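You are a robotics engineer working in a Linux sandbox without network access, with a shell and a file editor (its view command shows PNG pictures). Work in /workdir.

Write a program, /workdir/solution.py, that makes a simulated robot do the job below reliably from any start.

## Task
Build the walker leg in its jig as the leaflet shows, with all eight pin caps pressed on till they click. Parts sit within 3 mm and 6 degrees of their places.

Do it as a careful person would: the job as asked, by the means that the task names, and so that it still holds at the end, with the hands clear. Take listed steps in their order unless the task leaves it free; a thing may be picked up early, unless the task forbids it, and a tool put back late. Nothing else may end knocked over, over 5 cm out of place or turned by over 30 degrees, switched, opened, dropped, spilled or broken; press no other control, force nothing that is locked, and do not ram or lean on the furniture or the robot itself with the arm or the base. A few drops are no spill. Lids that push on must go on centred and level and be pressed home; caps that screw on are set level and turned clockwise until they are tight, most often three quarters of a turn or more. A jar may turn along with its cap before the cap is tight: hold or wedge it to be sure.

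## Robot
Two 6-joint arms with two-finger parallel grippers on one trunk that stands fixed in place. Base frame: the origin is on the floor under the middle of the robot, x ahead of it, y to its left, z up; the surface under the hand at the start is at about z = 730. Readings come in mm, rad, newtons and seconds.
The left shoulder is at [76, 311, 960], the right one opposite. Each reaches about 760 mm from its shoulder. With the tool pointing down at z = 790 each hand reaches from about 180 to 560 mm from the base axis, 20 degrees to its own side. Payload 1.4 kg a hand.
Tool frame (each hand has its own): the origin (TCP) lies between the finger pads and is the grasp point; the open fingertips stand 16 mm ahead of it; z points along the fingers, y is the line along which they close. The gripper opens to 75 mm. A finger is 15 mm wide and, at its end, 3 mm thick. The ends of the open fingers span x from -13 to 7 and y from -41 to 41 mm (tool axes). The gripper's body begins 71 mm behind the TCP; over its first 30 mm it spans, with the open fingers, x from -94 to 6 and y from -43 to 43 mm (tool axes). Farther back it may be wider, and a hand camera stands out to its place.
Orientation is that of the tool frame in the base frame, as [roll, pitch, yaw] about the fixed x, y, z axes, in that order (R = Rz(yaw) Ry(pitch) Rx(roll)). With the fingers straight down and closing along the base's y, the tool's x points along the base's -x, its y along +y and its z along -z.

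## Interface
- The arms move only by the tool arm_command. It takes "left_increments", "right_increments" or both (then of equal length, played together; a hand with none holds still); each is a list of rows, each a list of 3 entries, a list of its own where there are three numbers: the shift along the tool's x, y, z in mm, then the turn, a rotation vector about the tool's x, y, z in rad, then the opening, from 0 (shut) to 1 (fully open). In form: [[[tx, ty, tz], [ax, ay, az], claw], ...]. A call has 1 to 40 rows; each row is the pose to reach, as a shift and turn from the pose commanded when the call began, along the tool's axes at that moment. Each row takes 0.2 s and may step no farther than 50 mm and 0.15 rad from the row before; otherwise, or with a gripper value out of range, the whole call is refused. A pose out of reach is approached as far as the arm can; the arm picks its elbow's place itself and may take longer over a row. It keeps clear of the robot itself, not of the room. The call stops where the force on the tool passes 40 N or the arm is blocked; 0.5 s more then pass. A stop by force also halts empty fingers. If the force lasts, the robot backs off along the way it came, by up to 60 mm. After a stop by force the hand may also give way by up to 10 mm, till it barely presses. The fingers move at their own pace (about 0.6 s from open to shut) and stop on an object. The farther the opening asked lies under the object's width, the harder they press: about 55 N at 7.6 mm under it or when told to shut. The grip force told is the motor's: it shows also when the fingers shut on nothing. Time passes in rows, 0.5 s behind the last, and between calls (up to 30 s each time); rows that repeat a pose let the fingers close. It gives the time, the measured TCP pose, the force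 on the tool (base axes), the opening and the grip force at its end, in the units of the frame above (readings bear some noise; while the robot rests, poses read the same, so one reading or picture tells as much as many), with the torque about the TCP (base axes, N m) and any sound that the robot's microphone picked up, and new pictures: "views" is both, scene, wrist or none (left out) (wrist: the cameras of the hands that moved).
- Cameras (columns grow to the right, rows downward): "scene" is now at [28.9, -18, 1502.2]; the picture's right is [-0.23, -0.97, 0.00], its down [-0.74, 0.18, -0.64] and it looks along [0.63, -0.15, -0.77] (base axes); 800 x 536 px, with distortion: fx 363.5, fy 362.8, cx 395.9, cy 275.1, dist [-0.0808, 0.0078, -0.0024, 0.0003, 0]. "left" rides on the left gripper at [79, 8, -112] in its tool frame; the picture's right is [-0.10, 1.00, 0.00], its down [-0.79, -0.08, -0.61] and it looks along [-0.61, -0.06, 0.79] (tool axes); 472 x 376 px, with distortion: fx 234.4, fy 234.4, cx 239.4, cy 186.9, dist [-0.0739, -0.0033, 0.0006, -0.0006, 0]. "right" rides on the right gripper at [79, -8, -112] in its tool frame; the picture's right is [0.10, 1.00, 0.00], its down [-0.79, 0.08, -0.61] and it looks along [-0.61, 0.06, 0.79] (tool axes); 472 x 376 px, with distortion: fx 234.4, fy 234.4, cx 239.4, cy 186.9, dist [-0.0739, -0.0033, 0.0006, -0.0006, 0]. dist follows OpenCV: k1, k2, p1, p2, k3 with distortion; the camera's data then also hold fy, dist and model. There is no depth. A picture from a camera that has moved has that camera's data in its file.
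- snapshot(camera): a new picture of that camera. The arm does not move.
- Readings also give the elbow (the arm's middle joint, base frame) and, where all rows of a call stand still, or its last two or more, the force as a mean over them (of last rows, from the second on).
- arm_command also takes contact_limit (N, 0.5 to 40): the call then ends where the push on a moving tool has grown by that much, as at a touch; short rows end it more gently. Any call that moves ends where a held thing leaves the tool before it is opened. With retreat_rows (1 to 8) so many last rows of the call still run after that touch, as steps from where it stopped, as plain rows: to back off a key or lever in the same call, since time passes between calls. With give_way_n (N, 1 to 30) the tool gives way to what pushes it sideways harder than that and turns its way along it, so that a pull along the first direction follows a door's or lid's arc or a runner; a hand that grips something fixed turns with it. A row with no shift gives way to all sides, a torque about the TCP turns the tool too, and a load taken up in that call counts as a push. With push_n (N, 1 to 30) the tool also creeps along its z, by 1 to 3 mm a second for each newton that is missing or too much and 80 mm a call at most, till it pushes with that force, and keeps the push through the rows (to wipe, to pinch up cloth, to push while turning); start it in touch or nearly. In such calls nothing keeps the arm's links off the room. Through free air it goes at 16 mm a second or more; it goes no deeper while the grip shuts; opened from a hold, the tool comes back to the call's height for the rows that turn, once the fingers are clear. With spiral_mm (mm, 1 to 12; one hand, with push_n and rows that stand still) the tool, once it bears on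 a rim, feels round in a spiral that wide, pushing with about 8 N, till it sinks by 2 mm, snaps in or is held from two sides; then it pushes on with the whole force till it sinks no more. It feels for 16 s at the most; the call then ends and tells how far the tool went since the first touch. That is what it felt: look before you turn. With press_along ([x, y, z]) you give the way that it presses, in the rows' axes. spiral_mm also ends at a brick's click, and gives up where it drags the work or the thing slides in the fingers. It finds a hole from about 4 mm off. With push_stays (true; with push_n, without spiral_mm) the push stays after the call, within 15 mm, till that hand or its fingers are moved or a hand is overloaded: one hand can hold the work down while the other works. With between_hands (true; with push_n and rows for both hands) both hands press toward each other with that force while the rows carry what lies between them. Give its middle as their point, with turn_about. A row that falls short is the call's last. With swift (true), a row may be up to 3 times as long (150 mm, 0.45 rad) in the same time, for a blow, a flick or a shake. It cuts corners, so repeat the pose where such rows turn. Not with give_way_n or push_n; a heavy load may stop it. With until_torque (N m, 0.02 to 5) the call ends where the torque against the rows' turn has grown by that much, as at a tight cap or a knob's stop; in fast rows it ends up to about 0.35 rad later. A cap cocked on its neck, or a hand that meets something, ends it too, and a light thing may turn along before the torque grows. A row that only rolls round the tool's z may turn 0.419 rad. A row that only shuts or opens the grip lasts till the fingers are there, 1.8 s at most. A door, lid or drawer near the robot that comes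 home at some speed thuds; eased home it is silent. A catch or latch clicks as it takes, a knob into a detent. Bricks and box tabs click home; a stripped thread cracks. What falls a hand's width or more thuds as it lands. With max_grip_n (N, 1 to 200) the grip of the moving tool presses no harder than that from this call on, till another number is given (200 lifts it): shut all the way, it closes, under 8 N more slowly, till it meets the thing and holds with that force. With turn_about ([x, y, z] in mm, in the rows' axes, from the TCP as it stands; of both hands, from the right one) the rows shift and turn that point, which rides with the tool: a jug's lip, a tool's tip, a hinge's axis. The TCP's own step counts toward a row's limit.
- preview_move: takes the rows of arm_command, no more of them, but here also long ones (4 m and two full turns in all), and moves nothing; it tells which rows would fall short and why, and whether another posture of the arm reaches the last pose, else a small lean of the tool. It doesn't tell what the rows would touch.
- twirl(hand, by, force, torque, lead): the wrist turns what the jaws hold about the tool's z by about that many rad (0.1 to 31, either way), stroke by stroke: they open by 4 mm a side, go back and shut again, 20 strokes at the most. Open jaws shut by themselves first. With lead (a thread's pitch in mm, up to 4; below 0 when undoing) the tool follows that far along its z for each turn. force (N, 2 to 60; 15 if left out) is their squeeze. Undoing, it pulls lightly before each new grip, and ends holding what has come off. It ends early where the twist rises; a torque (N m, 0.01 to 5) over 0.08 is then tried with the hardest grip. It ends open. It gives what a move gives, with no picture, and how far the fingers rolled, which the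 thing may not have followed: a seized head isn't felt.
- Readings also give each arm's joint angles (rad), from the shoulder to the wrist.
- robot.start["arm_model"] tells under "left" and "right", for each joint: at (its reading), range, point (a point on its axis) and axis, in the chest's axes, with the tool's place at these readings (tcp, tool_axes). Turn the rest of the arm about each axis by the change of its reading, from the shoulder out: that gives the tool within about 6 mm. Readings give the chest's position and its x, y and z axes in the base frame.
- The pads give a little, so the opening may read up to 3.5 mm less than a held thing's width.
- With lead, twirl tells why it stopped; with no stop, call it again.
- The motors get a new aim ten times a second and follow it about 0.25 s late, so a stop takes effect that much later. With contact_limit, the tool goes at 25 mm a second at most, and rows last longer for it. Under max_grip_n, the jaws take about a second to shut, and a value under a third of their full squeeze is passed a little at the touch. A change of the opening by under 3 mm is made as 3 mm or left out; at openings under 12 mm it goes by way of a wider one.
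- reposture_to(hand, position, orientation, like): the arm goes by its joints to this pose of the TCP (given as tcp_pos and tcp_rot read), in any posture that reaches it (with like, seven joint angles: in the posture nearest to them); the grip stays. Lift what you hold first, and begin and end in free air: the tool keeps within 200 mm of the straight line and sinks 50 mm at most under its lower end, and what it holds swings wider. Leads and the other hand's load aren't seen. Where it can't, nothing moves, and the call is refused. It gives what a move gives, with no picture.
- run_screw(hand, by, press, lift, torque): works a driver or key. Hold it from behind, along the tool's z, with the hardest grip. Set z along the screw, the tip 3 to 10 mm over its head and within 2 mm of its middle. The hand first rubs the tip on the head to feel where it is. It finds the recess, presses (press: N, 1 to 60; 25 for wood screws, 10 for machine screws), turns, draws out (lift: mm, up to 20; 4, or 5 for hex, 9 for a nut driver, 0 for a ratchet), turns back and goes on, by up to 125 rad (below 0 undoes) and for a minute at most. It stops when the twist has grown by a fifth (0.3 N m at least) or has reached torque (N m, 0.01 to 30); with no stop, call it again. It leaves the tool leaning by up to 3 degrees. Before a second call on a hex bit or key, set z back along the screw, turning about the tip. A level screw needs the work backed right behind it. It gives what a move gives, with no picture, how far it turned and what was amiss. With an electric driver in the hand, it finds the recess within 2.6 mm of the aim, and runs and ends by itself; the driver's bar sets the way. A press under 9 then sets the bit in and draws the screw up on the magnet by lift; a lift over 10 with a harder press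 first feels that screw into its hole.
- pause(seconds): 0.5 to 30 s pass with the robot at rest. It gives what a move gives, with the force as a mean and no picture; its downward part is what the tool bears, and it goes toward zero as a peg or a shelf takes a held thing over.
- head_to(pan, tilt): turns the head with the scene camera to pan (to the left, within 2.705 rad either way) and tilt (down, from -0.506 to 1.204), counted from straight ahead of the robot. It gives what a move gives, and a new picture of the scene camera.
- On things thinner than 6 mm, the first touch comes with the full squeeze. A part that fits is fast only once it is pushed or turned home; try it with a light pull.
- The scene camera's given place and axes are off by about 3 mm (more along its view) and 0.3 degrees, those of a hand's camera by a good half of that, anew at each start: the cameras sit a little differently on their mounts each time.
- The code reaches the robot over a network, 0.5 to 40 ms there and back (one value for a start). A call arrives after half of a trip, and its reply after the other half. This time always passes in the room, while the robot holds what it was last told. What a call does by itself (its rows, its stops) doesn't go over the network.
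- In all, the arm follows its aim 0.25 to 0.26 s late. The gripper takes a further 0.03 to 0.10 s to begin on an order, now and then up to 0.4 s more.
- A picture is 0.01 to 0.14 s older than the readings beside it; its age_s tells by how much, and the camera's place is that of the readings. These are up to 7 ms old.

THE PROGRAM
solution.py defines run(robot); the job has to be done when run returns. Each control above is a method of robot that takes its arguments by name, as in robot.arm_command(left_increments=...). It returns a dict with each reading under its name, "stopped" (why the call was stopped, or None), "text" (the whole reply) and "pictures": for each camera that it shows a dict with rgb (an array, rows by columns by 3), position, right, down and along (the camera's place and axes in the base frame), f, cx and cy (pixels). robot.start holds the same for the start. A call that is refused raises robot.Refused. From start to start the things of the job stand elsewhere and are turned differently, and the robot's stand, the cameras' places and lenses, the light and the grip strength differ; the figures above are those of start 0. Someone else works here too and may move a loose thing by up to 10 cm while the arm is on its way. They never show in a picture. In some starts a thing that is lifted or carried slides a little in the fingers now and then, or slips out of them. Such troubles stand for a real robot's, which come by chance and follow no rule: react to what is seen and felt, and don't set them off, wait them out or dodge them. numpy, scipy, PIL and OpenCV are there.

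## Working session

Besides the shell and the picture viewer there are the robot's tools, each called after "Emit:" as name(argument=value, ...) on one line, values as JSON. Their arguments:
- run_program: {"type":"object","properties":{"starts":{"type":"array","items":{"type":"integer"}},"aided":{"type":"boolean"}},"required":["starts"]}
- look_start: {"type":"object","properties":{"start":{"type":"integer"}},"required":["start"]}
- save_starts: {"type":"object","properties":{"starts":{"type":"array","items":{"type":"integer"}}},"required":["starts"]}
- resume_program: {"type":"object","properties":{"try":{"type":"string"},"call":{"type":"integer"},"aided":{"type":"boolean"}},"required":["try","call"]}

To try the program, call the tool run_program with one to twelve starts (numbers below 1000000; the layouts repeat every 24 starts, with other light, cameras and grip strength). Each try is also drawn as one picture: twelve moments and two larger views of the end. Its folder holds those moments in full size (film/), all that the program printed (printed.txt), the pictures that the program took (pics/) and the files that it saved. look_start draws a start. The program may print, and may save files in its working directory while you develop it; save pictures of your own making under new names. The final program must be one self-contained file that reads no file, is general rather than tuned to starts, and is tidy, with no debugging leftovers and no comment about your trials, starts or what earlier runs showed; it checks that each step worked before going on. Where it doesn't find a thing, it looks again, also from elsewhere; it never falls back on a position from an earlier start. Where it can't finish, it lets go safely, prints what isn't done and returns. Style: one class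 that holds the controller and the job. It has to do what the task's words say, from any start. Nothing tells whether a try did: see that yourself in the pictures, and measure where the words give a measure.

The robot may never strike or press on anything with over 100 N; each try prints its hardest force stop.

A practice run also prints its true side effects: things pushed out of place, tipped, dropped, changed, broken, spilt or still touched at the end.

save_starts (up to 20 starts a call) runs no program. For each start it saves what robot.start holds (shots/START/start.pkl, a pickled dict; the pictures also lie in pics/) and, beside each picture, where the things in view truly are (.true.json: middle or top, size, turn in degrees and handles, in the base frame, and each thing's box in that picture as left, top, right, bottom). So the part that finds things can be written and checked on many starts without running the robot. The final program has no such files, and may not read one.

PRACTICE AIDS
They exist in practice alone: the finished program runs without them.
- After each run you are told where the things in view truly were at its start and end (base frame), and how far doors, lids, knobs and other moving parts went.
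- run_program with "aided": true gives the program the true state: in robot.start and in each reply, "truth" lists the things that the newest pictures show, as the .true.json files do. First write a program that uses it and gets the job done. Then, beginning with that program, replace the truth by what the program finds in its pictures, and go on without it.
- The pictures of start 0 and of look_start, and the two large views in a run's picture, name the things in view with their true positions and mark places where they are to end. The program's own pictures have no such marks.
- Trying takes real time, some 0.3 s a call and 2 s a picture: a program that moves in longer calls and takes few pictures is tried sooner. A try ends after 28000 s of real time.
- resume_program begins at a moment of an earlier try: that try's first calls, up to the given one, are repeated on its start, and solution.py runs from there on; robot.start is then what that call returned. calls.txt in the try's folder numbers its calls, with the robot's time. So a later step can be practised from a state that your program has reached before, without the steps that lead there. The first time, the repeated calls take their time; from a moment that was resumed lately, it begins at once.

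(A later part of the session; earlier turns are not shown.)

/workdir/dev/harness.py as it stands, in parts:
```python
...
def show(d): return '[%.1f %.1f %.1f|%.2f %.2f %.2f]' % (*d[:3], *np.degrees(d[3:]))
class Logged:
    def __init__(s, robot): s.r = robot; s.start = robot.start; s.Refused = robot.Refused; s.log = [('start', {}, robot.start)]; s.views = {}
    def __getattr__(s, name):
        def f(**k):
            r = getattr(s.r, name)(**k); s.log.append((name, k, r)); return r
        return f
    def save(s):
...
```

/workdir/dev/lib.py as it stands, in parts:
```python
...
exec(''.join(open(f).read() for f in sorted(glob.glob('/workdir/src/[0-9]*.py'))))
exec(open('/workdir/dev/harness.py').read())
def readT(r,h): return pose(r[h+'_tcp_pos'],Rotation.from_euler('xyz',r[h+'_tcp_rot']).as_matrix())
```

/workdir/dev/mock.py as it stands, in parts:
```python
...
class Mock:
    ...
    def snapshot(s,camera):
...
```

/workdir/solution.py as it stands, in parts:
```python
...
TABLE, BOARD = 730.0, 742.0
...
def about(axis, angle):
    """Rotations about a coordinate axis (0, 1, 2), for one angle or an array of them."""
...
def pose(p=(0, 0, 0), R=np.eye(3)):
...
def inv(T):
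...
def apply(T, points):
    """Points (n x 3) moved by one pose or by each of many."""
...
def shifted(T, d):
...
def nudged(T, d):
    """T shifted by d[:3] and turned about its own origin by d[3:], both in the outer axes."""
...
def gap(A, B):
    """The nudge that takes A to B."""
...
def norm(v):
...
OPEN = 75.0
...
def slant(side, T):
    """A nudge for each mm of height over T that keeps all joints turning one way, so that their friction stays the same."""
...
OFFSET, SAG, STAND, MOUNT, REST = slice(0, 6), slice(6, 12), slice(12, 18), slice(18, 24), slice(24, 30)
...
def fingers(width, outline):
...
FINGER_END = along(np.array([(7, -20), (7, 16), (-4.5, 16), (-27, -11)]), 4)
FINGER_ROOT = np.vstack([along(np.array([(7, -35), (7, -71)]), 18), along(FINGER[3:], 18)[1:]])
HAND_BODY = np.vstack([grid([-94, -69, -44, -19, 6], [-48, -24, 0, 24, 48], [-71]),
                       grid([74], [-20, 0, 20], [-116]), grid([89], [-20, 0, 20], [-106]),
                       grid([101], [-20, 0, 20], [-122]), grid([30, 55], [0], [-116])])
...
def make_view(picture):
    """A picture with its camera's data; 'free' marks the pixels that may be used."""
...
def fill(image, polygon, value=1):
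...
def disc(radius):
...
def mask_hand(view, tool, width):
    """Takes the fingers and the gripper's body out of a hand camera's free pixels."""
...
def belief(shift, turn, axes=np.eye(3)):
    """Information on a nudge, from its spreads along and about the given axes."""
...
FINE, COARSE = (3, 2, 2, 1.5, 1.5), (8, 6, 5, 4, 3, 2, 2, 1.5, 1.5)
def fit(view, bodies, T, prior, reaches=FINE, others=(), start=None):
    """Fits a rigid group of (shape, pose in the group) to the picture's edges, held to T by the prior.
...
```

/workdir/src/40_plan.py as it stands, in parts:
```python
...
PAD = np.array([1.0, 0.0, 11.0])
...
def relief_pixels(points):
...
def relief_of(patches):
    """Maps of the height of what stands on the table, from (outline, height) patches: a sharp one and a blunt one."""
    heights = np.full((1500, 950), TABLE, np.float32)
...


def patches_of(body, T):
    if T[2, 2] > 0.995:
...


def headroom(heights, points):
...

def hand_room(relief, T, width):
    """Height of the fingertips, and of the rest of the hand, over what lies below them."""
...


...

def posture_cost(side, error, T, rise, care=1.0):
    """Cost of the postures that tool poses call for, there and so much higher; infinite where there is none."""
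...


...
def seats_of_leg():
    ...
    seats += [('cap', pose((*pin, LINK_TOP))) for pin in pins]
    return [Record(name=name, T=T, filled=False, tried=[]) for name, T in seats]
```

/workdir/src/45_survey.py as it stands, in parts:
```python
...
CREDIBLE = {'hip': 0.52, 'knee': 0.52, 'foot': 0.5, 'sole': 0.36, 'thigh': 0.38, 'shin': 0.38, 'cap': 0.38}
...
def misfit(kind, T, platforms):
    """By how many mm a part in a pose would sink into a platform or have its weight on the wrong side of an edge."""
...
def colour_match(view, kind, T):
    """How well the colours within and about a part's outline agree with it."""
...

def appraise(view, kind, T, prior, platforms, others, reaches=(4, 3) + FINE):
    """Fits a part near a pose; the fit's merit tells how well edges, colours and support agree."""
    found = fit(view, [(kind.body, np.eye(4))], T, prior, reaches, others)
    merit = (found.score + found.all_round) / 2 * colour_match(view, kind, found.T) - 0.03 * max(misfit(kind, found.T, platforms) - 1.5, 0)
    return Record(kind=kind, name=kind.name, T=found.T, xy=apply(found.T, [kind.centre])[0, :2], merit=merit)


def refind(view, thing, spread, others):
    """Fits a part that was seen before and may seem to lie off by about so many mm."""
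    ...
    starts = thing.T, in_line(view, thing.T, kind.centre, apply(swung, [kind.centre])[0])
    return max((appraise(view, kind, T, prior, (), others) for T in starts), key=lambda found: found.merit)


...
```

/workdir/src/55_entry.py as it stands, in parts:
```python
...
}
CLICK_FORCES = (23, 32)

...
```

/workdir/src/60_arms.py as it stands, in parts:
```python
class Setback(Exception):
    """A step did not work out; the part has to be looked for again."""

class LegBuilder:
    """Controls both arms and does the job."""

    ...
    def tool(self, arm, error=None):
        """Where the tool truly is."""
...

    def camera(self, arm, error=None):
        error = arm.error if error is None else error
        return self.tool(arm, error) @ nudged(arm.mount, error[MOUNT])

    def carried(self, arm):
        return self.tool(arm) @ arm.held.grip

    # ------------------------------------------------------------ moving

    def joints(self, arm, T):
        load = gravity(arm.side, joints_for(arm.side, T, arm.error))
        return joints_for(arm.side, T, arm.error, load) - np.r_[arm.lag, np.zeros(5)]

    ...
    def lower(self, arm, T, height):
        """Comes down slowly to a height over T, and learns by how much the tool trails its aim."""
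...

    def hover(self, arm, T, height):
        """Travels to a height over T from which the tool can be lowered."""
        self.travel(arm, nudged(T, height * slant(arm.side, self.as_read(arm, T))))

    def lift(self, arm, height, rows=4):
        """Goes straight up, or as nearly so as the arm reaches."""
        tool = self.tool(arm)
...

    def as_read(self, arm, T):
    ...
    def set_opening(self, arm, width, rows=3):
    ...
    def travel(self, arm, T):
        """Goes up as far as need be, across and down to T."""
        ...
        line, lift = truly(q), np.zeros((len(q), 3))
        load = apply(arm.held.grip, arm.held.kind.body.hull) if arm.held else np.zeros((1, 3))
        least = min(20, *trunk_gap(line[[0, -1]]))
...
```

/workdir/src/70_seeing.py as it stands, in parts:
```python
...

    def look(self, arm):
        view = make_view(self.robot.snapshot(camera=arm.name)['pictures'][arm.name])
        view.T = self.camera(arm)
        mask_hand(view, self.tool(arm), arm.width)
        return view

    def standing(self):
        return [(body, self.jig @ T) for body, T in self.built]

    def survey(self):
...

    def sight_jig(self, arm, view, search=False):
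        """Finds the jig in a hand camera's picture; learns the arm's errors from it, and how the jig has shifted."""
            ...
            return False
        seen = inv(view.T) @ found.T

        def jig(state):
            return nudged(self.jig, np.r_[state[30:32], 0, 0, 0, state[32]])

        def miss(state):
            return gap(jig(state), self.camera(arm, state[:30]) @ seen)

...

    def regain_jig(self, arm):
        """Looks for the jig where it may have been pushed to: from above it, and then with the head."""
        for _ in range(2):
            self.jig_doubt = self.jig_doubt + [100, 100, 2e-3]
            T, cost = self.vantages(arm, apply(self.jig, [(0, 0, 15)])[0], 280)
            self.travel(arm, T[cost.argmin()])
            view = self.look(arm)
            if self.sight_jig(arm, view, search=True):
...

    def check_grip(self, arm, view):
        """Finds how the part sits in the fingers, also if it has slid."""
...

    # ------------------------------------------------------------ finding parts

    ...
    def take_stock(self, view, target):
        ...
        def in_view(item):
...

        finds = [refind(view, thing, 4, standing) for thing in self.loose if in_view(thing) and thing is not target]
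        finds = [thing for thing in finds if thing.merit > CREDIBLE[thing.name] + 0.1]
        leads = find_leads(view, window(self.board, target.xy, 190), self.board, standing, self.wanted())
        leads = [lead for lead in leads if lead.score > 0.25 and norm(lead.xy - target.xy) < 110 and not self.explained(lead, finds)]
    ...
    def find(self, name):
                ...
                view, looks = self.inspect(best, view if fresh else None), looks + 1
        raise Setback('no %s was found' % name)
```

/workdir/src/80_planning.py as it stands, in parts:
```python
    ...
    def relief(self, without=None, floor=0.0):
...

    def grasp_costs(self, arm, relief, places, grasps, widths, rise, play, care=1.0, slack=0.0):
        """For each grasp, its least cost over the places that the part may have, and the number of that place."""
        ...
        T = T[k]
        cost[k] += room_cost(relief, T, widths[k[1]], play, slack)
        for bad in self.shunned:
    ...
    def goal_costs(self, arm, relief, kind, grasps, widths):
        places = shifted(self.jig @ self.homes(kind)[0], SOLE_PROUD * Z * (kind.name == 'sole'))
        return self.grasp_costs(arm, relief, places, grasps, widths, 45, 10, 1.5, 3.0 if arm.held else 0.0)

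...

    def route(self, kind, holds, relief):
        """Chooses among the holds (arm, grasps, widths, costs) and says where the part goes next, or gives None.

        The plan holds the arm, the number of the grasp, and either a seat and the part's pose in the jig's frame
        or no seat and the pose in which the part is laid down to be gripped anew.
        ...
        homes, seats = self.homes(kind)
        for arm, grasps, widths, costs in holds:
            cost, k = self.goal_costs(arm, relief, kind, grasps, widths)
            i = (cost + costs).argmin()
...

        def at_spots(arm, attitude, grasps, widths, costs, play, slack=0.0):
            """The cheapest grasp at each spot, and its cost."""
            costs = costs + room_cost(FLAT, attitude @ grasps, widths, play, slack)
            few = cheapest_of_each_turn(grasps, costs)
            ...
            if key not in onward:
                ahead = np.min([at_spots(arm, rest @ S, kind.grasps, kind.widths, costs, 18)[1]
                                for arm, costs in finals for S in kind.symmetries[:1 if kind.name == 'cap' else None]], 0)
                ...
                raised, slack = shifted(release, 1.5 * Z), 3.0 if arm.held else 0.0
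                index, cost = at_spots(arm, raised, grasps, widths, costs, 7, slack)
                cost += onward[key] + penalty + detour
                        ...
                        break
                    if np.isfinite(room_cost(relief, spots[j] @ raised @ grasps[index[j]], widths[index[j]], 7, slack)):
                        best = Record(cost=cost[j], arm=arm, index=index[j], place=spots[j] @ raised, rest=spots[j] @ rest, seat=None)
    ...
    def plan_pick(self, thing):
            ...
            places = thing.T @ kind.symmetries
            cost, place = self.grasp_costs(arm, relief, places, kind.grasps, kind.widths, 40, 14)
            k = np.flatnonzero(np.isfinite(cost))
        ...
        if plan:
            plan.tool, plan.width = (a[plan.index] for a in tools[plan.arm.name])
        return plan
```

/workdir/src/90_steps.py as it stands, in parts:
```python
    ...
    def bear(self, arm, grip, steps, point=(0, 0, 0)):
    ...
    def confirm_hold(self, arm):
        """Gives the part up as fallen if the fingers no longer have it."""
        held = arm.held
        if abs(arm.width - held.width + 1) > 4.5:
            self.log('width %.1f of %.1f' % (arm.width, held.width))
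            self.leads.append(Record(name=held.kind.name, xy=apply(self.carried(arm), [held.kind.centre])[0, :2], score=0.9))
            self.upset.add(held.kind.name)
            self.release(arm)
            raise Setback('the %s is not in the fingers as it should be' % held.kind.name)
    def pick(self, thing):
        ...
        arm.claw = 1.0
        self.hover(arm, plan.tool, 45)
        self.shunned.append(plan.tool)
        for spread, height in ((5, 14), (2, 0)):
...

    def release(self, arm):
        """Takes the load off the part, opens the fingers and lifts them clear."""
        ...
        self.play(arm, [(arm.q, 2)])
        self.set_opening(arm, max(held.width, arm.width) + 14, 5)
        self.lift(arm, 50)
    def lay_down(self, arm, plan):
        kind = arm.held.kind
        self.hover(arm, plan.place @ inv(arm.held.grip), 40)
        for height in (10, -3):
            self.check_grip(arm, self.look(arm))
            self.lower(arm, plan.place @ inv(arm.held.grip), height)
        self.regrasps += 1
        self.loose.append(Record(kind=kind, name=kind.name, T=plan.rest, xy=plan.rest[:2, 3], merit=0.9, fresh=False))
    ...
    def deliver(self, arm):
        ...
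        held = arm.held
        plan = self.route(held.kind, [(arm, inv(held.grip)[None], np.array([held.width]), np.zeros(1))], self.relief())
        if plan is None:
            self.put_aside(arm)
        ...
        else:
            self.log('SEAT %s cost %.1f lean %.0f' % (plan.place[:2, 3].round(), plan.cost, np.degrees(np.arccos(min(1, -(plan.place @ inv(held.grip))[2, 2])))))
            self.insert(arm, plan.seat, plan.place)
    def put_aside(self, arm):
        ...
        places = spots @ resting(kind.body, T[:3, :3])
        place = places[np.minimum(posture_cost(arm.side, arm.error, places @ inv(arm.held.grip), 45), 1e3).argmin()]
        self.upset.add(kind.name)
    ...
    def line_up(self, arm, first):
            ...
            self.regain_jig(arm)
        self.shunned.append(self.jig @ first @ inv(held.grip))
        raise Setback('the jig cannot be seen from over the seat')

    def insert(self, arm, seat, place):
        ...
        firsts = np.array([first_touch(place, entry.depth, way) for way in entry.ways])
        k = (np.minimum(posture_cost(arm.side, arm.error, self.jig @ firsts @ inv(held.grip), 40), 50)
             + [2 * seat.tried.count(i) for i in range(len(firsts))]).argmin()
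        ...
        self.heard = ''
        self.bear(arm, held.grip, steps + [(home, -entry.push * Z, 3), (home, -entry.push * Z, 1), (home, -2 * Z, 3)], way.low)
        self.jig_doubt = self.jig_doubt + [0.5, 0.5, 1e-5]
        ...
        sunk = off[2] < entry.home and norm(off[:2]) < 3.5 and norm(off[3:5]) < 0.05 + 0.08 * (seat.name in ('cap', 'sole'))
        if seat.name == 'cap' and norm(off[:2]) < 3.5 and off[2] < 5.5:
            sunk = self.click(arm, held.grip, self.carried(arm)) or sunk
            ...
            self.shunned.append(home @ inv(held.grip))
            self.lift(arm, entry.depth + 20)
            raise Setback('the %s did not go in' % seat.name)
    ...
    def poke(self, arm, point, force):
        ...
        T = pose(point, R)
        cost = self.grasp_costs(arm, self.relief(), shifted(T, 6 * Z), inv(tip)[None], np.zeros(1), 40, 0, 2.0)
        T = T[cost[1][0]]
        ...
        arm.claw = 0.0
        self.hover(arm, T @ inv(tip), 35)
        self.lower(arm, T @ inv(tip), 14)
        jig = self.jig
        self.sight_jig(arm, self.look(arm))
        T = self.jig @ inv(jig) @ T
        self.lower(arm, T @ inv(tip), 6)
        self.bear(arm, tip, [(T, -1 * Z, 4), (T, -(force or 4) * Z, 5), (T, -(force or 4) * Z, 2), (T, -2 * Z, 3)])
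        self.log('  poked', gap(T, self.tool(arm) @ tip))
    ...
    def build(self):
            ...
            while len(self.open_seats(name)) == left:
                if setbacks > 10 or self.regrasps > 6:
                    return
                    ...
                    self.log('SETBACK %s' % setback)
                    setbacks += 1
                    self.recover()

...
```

```bash
cd /workdir && python3 - <<'E'
def sub(p,*pairs):
    s=open(p).read()
    for a,b in pairs:
        assert a in s,(p,a[:60]); s=s.replace(a,b)
    open(p,'w').write(s)
def between(p,a,b):
    s=open(p).read(); return s[s.index(a):s.index(b,s.index(a))]
import builtins; builtins.sub=sub
open('dev/ed.py','w').write('''def sub(p,*pairs):
    p='/workdir/src/'+p; s=open(p).read()
    for a,b in pairs:
        if isinstance(a,tuple): i=s.index(a[0]); a=s[i:s.index(a[1],i+1)] if a[1] else s[i:]
        assert a in s,(p,a[:60]); s=s.replace(a,b)
    open(p,'w').write(s)
''')
exec(open('dev/ed.py').read())
sub('40_plan.py',
(('''    """Maps of the height of what stands''','def patches_of'),'''    """Maps of the height of what stands on the table, from (outline, height) patches, with wider and wider margins."""
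    heights = np.full((1500, 950), TABLE, np.float32)
    for ring, height in sorted(patches, key=lambda patch: patch[1]):
        fill(heights, relief_pixels(ring), float(height))
    return Record(sharp=cv2.dilate(heights, disc(1)), near=cv2.dilate(heights, disc(4)), blunt=cv2.dilate(heights, np.ones((19, 19), np.uint8)))


'''),
(('def hand_room','def posture_cost'),'''def finger_points(T, width, outline):
    sides = np.repeat([-0.5, 0.5], 2 * len(outline))[:, None]
    return apply(T, fingers(0, outline)) + sides * (np.minimum(width, OPEN)[..., None] * T[..., :3, 1])[..., None, :]


def hand_room(relief, T, width):
    """Height of the fingertips, and of the rest of the hand, over what lies below them."""
    return (headroom(relief.sharp, finger_points(T, width, FINGER_END)),
            np.minimum(headroom(relief.blunt, finger_points(T, width, FINGER_ROOT)), headroom(relief.blunt, apply(T, HAND_BODY))))


def cramped(relief, T, width):
    """Whether fingertips that are a few mm out of place could land on something."""
    return headroom(relief.near, finger_points(T, width, FINGER_END)) < -1


FLAT = Record(sharp=0.0, near=0.0, blunt=0.0)
TIGHT_PLAY, AMPLE_PLAY = 11.0, 18.0  # by how much more than a part's width the fingers open


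def room_cost(relief, T, width, slack=0.0):
    """Cost of the closeness of a hand to the things around while it opens from a width; slack is room that is granted."""
    tips, body = np.minimum(hand_room(relief, T, width), hand_room(relief, T, width + TIGHT_PLAY)) + slack
    cost = (np.maximum(2.5 - tips, 0) / 1.5) ** 2 + (np.maximum(14 - body, 0) / 7) ** 2
    cost += sum(cramped(relief, shifted(T, slack * Z), width + play) for play in (TIGHT_PLAY, AMPLE_PLAY))
    return np.where((tips > 0.5) & (body > 3.5), cost, np.inf)


'''),
("Record(name=name, T=T, filled=False, tried=[])","Record(name=name, T=T, filled=False, tried=[])"))
sub('80_planning.py',
("rise, play, care=1.0, slack=0.0):","rise, care=1.0, slack=0.0):"),
("widths[k[1]], play, slack)","widths[k[1]], slack)"),
("grasps, widths, 45, 10, 1.5, 3.0 if","grasps, widths, 45, 1.5, 3.0 if"),
("widths, costs, play, slack=0.0):","widths, costs, slack=0.0):"),
("attitude @ grasps, widths, play, slack)","attitude @ grasps, widths, slack)"),
("kind.widths, costs, 18)[1]","kind.widths, costs)[1]"),
("widths, costs, 7, slack)","widths, costs, slack)"),
("widths[index[j]], 7, slack))","widths[index[j]], slack))"),
("kind.widths, 40, 14)","kind.widths, 40)"),
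("    def route(self, kind, holds, relief):","    def route(self, kind, holds, relief, direct=True):"),
("        for arm, grasps, widths, costs in holds:\n            cost, k =","        for arm, grasps, widths, costs in holds if direct else ():\n            cost, k ="),
('''        The plan holds''','''        The plan holds'''),
('''            plan.tool, plan.width = (a[plan.index] for a in tools[plan.arm.name])
''','''            plan.tool, plan.width = (a[plan.index] for a in tools[plan.arm.name])
            plan.opening = plan.width + (TIGHT_PLAY if cramped(relief, plan.tool, plan.width + AMPLE_PLAY) else AMPLE_PLAY)
'''))
sub('45_survey.py',
("def appraise(view, kind, T, prior, platforms, others, reaches=(4, 3) + FINE):","def appraise(view, kind, T, prior, platforms, others, least_colour=0.0):"),
("T, prior, reaches, others)\n    merit = (found.score + found.all_round) / 2 * colour_match(view, kind, found.T) - 0.03 * max(misfit(kind, found.T, platforms) - 1.5, 0)\n",
 "T, prior, (4, 3) + FINE, others)\n    merit = (found.score + found.all_round) / 2 * max(colour_match(view, kind, found.T), least_colour)\n    merit -= 0.03 * max(misfit(kind, found.T, platforms) - 1.5, 0)\n"),
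("def refind(view, thing, spread, others):","def refind(view, thing, spread, others, least_colour=0.0):"),
("T, prior, (), others) for","T, prior, (), others, least_colour) for"))
sub('55_entry.py',("CLICK_FORCES = (23, 32)","CLICK_FORCES = (22, 28)"))
sub('60_arms.py',
(('    def camera(self','    # ------------------------------------------------------------ moving'),'''    def camera(self, arm, error=None):
        error = arm.error if error is None else error
        return self.tool(arm, error) @ nudged(arm.mount, error[MOUNT])

    def grip(self, arm):
        """The held part's pose in the tool's frame."""
        return nudged(arm.mount, arm.error[MOUNT]) @ arm.held.seen

    def carried(self, arm):
        return self.camera(arm) @ arm.held.seen

'''),
("apply(arm.held.grip, arm.held.kind.body.hull)","apply(self.grip(arm), arm.held.kind.body.hull)"),
(('    def hover(self','    def lift'),'''    def hover(self, arm, T, height):
        """Travels to over T and comes down to a height."""
        self.travel(arm, nudged(T, (height + 17) * slant(arm.side, self.as_read(arm, T))))
        self.lower(arm, T, height)

'''))
sub('70_seeing.py',
(('    def look(self','    def standing'),'''    def look(self, arm):
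        reply = self.robot.snapshot(camera=arm.name)
        self.heard += str(reply.get('heard') or '')
        view = make_view(reply['pictures'][arm.name])
        view.T = self.camera(arm)
        mask_hand(view, self.tool(arm), arm.width, 2 if arm.held else 4)
        return view

'''),
('    def sight_jig(self','''    def learn(self, arm, miss, noise):
        """Corrects the arm's errors and the jig's pose by a measurement, miss(errors, jig), unless it is too unlikely."""
        def jig(state):
            return nudged(self.jig, np.r_[state[30:32], 0, 0, 0, state[32]])

        state = before = np.r_[arm.error, 0, 0, 0]
        doubt = np.diag(np.r_[np.zeros(30), self.jig_doubt])
        doubt[:30, :30] = arm.doubt
        for _ in range(3):
            r, *others = (miss(s[:30], jig(s)) for s in (state, *(state + 1e-5 * np.eye(33))))
            J = (np.array(others) - r).T / 1e-5
            S = J @ doubt @ J.T + noise
            gain = doubt @ J.T @ np.linalg.inv(S)
            r = r + J @ (before - state)
            state = before - gain @ r
        self.chi = r @ np.linalg.solve(S, r)  # DEBUG
        if r @ np.linalg.solve(S, r) > 16 + 4 * len(r):
            return False
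        doubt -= gain @ S @ gain.T
        arm.error, arm.doubt, self.jig, self.jig_doubt = state[:30], doubt[:30, :30], jig(state), np.diag(doubt)[30:]
        return True

    def sight_jig(self'''),
(('        seen = inv(view.T) @ found.T\n','    def regain_jig'),'''        seen = inv(view.T) @ found.T
        learnt = self.learn(arm, lambda error, jig: gap(jig, self.camera(arm, error) @ seen), 1.5 * np.linalg.inv(found.info))
        view.jig += ' chi%.0f' % self.chi  # DEBUG
        view.T = self.camera(arm)
        return learnt

'''),
(('    def check_grip(self','    # ------------------------------------------------------------ finding'),'''    def check_grip(self, arm, view, first=False):
        """Finds how the part sits in the fingers, and whether it has slid since the first look."""
        held, axes = arm.held, self.tool(arm)[:3, :3]
        body, T, cap = [(held.kind.body, np.eye(4))], view.T @ held.anchor, held.kind.name == 'cap'
        prior = belief((1, 2, 1), (0.01, 0.02, 0.02), axes) if first or not cap else belief((0.3, 0.3, 0.6), 0.01, T[:3, :3])
        found = fit(view, body, T, prior, (5, 4) * first + FINE, self.standing(), self.carried(arm))
        if found.score < 0.85 * held.score:
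            prior = belief((0.4, 0.4, 4), 0.01, T[:3, :3]) if cap else belief((5, 2, 4), (0.02, 0.2, 0.02), axes)
            pad = self.tool(arm) @ pose(PAD)
            starts = [shifted(T, d * Z) for d in (0, -4, 3)]
            if not cap:
                starts += [pad @ pose(R=about(1, a)) @ inv(pad) @ T for a in (-0.15, 0.15)] + [shifted(T, d * axes[:, 0]) for d in (-5, 5)]
            slid = max((fit(view, body, T, prior, COARSE[2 * cap:], self.standing(), start) for start in starts), key=lambda f: f.score)
            self.log('  slid? %.2f -> %.2f' % (found.score, slid.score), gap(self.grip(arm), inv(self.tool(arm)) @ slid.T))
            if slid.score > found.score + 0.1:
                found, first = slid, True
        held.seen = inv(view.T) @ found.T
        if first:
            held.anchor, held.score = held.seen, max(found.score, 0.65)
        return found.score

'''),
("in self.loose if in_view(thing) and thing is not target]\n        finds = [thing for thing in finds if thing.merit > CREDIBLE[thing.name] + 0.1]\n",
 "in self.loose if in_view(thing) or thing is target]\n        finds = [thing for thing in finds if thing.merit > CREDIBLE[thing.name] + 0.1]\n"),
("        raise Setback('no %s was found' % name)","        raise Missing('no %s was found' % name)"))
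sub('60_arms.py',("class LegBuilder:",'''class Missing(Setback):
    """A whole search found no part of the wanted kind."""


class LegBuilder:'''))
sub('90_steps.py',
(("        self.hover(arm, plan.tool, 45)\n","    def release"),'''        self.hover(arm, plan.tool, 30)
        self.shunned.append(plan.tool)
        for spread, height in ((5, 13), (2, 0)):
            view = self.look(arm)
            found = refind(view, thing, spread, self.standing(), 0.7)
            self.log('  refind %.2f' % found.merit, gap(thing.T, found.T))
            if found.merit < CREDIBLE[thing.name] - 0.1:
                self.log('', None, view, None, 'lost')
                self.lift(arm, 30)
                raise Setback('the %s is not where it was' % thing.name)
            thing.T, arm.claw = found.T, min(1.0, plan.opening / OPEN)
            self.lower(arm, thing.T @ inner, height)
        for again in (True, False):
            off = gap(thing.T @ inner, self.tool(arm))
            self.log('  at %.0f' % (plan.opening - plan.width), off)
            if off[2] < 2.2 + (not again) and norm(off[:2]) < 3.5:
                break
            if not again:
                self.lift(arm, 40)
                raise Setback('the fingers met something beside the %s' % thing.name)
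            self.lower(arm, thing.T @ inner, 0)
        grip = inv(self.tool(arm)) @ thing.T
        grip[1, 3] = inv(inner)[1, 3]
        self.set_opening(arm, 0, 6)
        self.loose = [other for other in self.loose if other is not thing]
        seen = inv(nudged(arm.mount, arm.error[MOUNT])) @ grip
        arm.held = Record(kind=thing.kind, seen=seen, anchor=seen, width=plan.width, score=0.65, failures=0)
        self.confirm_hold(arm)
        self.shunned.pop()
        self.lift(arm, 40)
        self.confirm_hold(arm)
        view = self.look(arm)
        score = self.check_grip(arm, view, first=True)
        self.log('  grip %.2f w %.1f' % (score, arm.width), gap(grip, self.grip(arm)), view, arm, 'grip')
        if score > 0.5:  # the part sits midway between the fingers, which tells how the camera is mounted
            middle = apply(arm.held.seen @ inner, [PAD])
            self.learn(arm, lambda error, _: apply(nudged(arm.mount, error[MOUNT]), middle)[:, 1], np.array([[0.25]]))

'''),
("max(held.width, arm.width) + 14, 5)","max(held.width, arm.width) + TIGHT_PLAY + 1, 5)"),
("        self.hover(arm, plan.place @ inv(arm.held.grip), 40)\n        for height in (10, -3):\n            self.check_grip(arm, self.look(arm))\n            self.lower(arm, plan.place @ inv(arm.held.grip), height)\n",
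 "        self.hover(arm, plan.place @ inv(self.grip(arm)), 28)\n        self.check_grip(arm, self.look(arm))\n        for height in (10, -3):\n            self.lower(arm, plan.place @ inv(self.grip(arm)), height)\n"),
("        plan = self.route(held.kind, [(arm, inv(held.grip)[None], np.array([held.width]), np.zeros(1))], self.relief())\n",
 "        hold = arm, inv(self.grip(arm))[None], np.array([held.width]), np.zeros(1)\n        plan = self.route(held.kind, [hold], self.relief(), direct=held.failures < (2 if held.kind.name == 'cap' else 3))\n"),
("(plan.place @ inv(held.grip))[2, 2]","(plan.place @ inv(self.grip(arm)))[2, 2]"),
("places @ inv(arm.held.grip)","places @ inv(self.grip(arm))"),
('''        held = arm.held
        for _ in range(2):
            self.hover(arm, self.jig @ first @ inv(held.grip), 38)
            for height in (13, 5):
                self.lower(arm, self.jig @ first @ inv(held.grip), height)
''','''        for _ in range(2):
            self.hover(arm, self.jig @ first @ inv(self.grip(arm)), 26)
            for height in (13, 5):
                self.lower(arm, self.jig @ first @ inv(self.grip(arm)), height)
'''),
("        self.shunned.append(self.jig @ first @ inv(held.grip))\n","        self.shunned.append(self.jig @ first @ inv(self.grip(arm)))\n"),
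("self.jig @ firsts @ inv(held.grip)","self.jig @ firsts @ inv(self.grip(arm))"),
("self.bear(arm, held.grip, steps","self.bear(arm, self.grip(arm), steps"),
(("        if seat.name == 'cap' and norm(off[:2])","            self.lift(arm, entry.depth"),'''        if seat.name == 'cap' and (sunk or 'snap' in self.heard):
            sunk = self.click(arm, self.grip(arm), self.carried(arm)) or sunk
        if not sunk:
            held.failures += 1
            self.shunned.append(home @ inv(self.grip(arm)))
'''),
("np.zeros(1), 40, 0, 2.0)","np.zeros(1), 40, 2.0)"),
("        self.hover(arm, T @ inv(tip), 35)\n        self.lower(arm, T @ inv(tip), 14)\n","        self.hover(arm, T @ inv(tip), 22)\n"),
("        self.lower(arm, T @ inv(tip), 6)\n","        for height in (12, 5):\n            self.lower(arm, T @ inv(tip), height)\n"),
("                    setbacks += 1\n","                    setbacks += 4 if isinstance(setback, Missing) else 1\n"),
("setbacks > 10 or","setbacks > 11 or"))
E
python3 - <<'E'
p='/workdir/dev/harness.py'; s=open(p).read()
s=s.replace("        def f(**k):\n","        def f(**k):\n            if len(s.log) > LIMIT_CALLS: raise TimeoutError('calls')\n").replace("class Logged:","LIMIT_CALLS = 760\nclass Logged:")
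open(p,'w').write(s)
E
./build.sh dev/harness.py dev/full.py; grep -n "held.grip" solution.py; rm -f /tmp/mock/dbg.txt; sed 's/LIMIT_CALLS = 760/LIMIT_CALLS = 300/' -i solution.py; time timeout 500 python3 dev/m.py 1 2>&1 | tail -4;  grep "SETBACK\|Error\|DONE" /tmp/mock/dbg.txt | cut -c1-100 | tr '\n' ';'; ./build.sh dev/harness.py dev/full.py; ls -l --time-style=full-iso runs/019_start{5,0}/{solution.py,log.pkl}
```

```text
EXCEPTION
MOCK 1 filled 10 calls 198 pics 102 t 427 cpu 41
44 DONE hip ;67 DONE knee ;91 DONE foot ;139 DONE sole ;171 DONE thigh ;194 DONE thigh ;217 DONE shin ;241 DONE shin ;265 DONE cap ;287 DONE cap ;299 SETBACK the cap is not in the fingers as it should be ;    if len(s.log) > LIMIT_CALLS: raise TimeoutError('calls');TimeoutError: calls;-rw-r--r-- 1 agent agent 128497771 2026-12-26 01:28:08.896304172 +0000 runs/019_start0/log.pkl
-rw-r--r-- 1 agent agent     91916 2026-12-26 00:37:51.192977480 +0000 runs/019_start0/solution.py
-rw-r--r-- 1 agent agent  45601678 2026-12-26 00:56:51.804224999 +0000 runs/019_start5/log.pkl
-rw-r--r-- 1 agent agent     91916 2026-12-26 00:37:12.511993464 +0000 runs/019_start5/solution.py
real	0m43.891s
user	0m44.823s
sys	0m2.054s
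```

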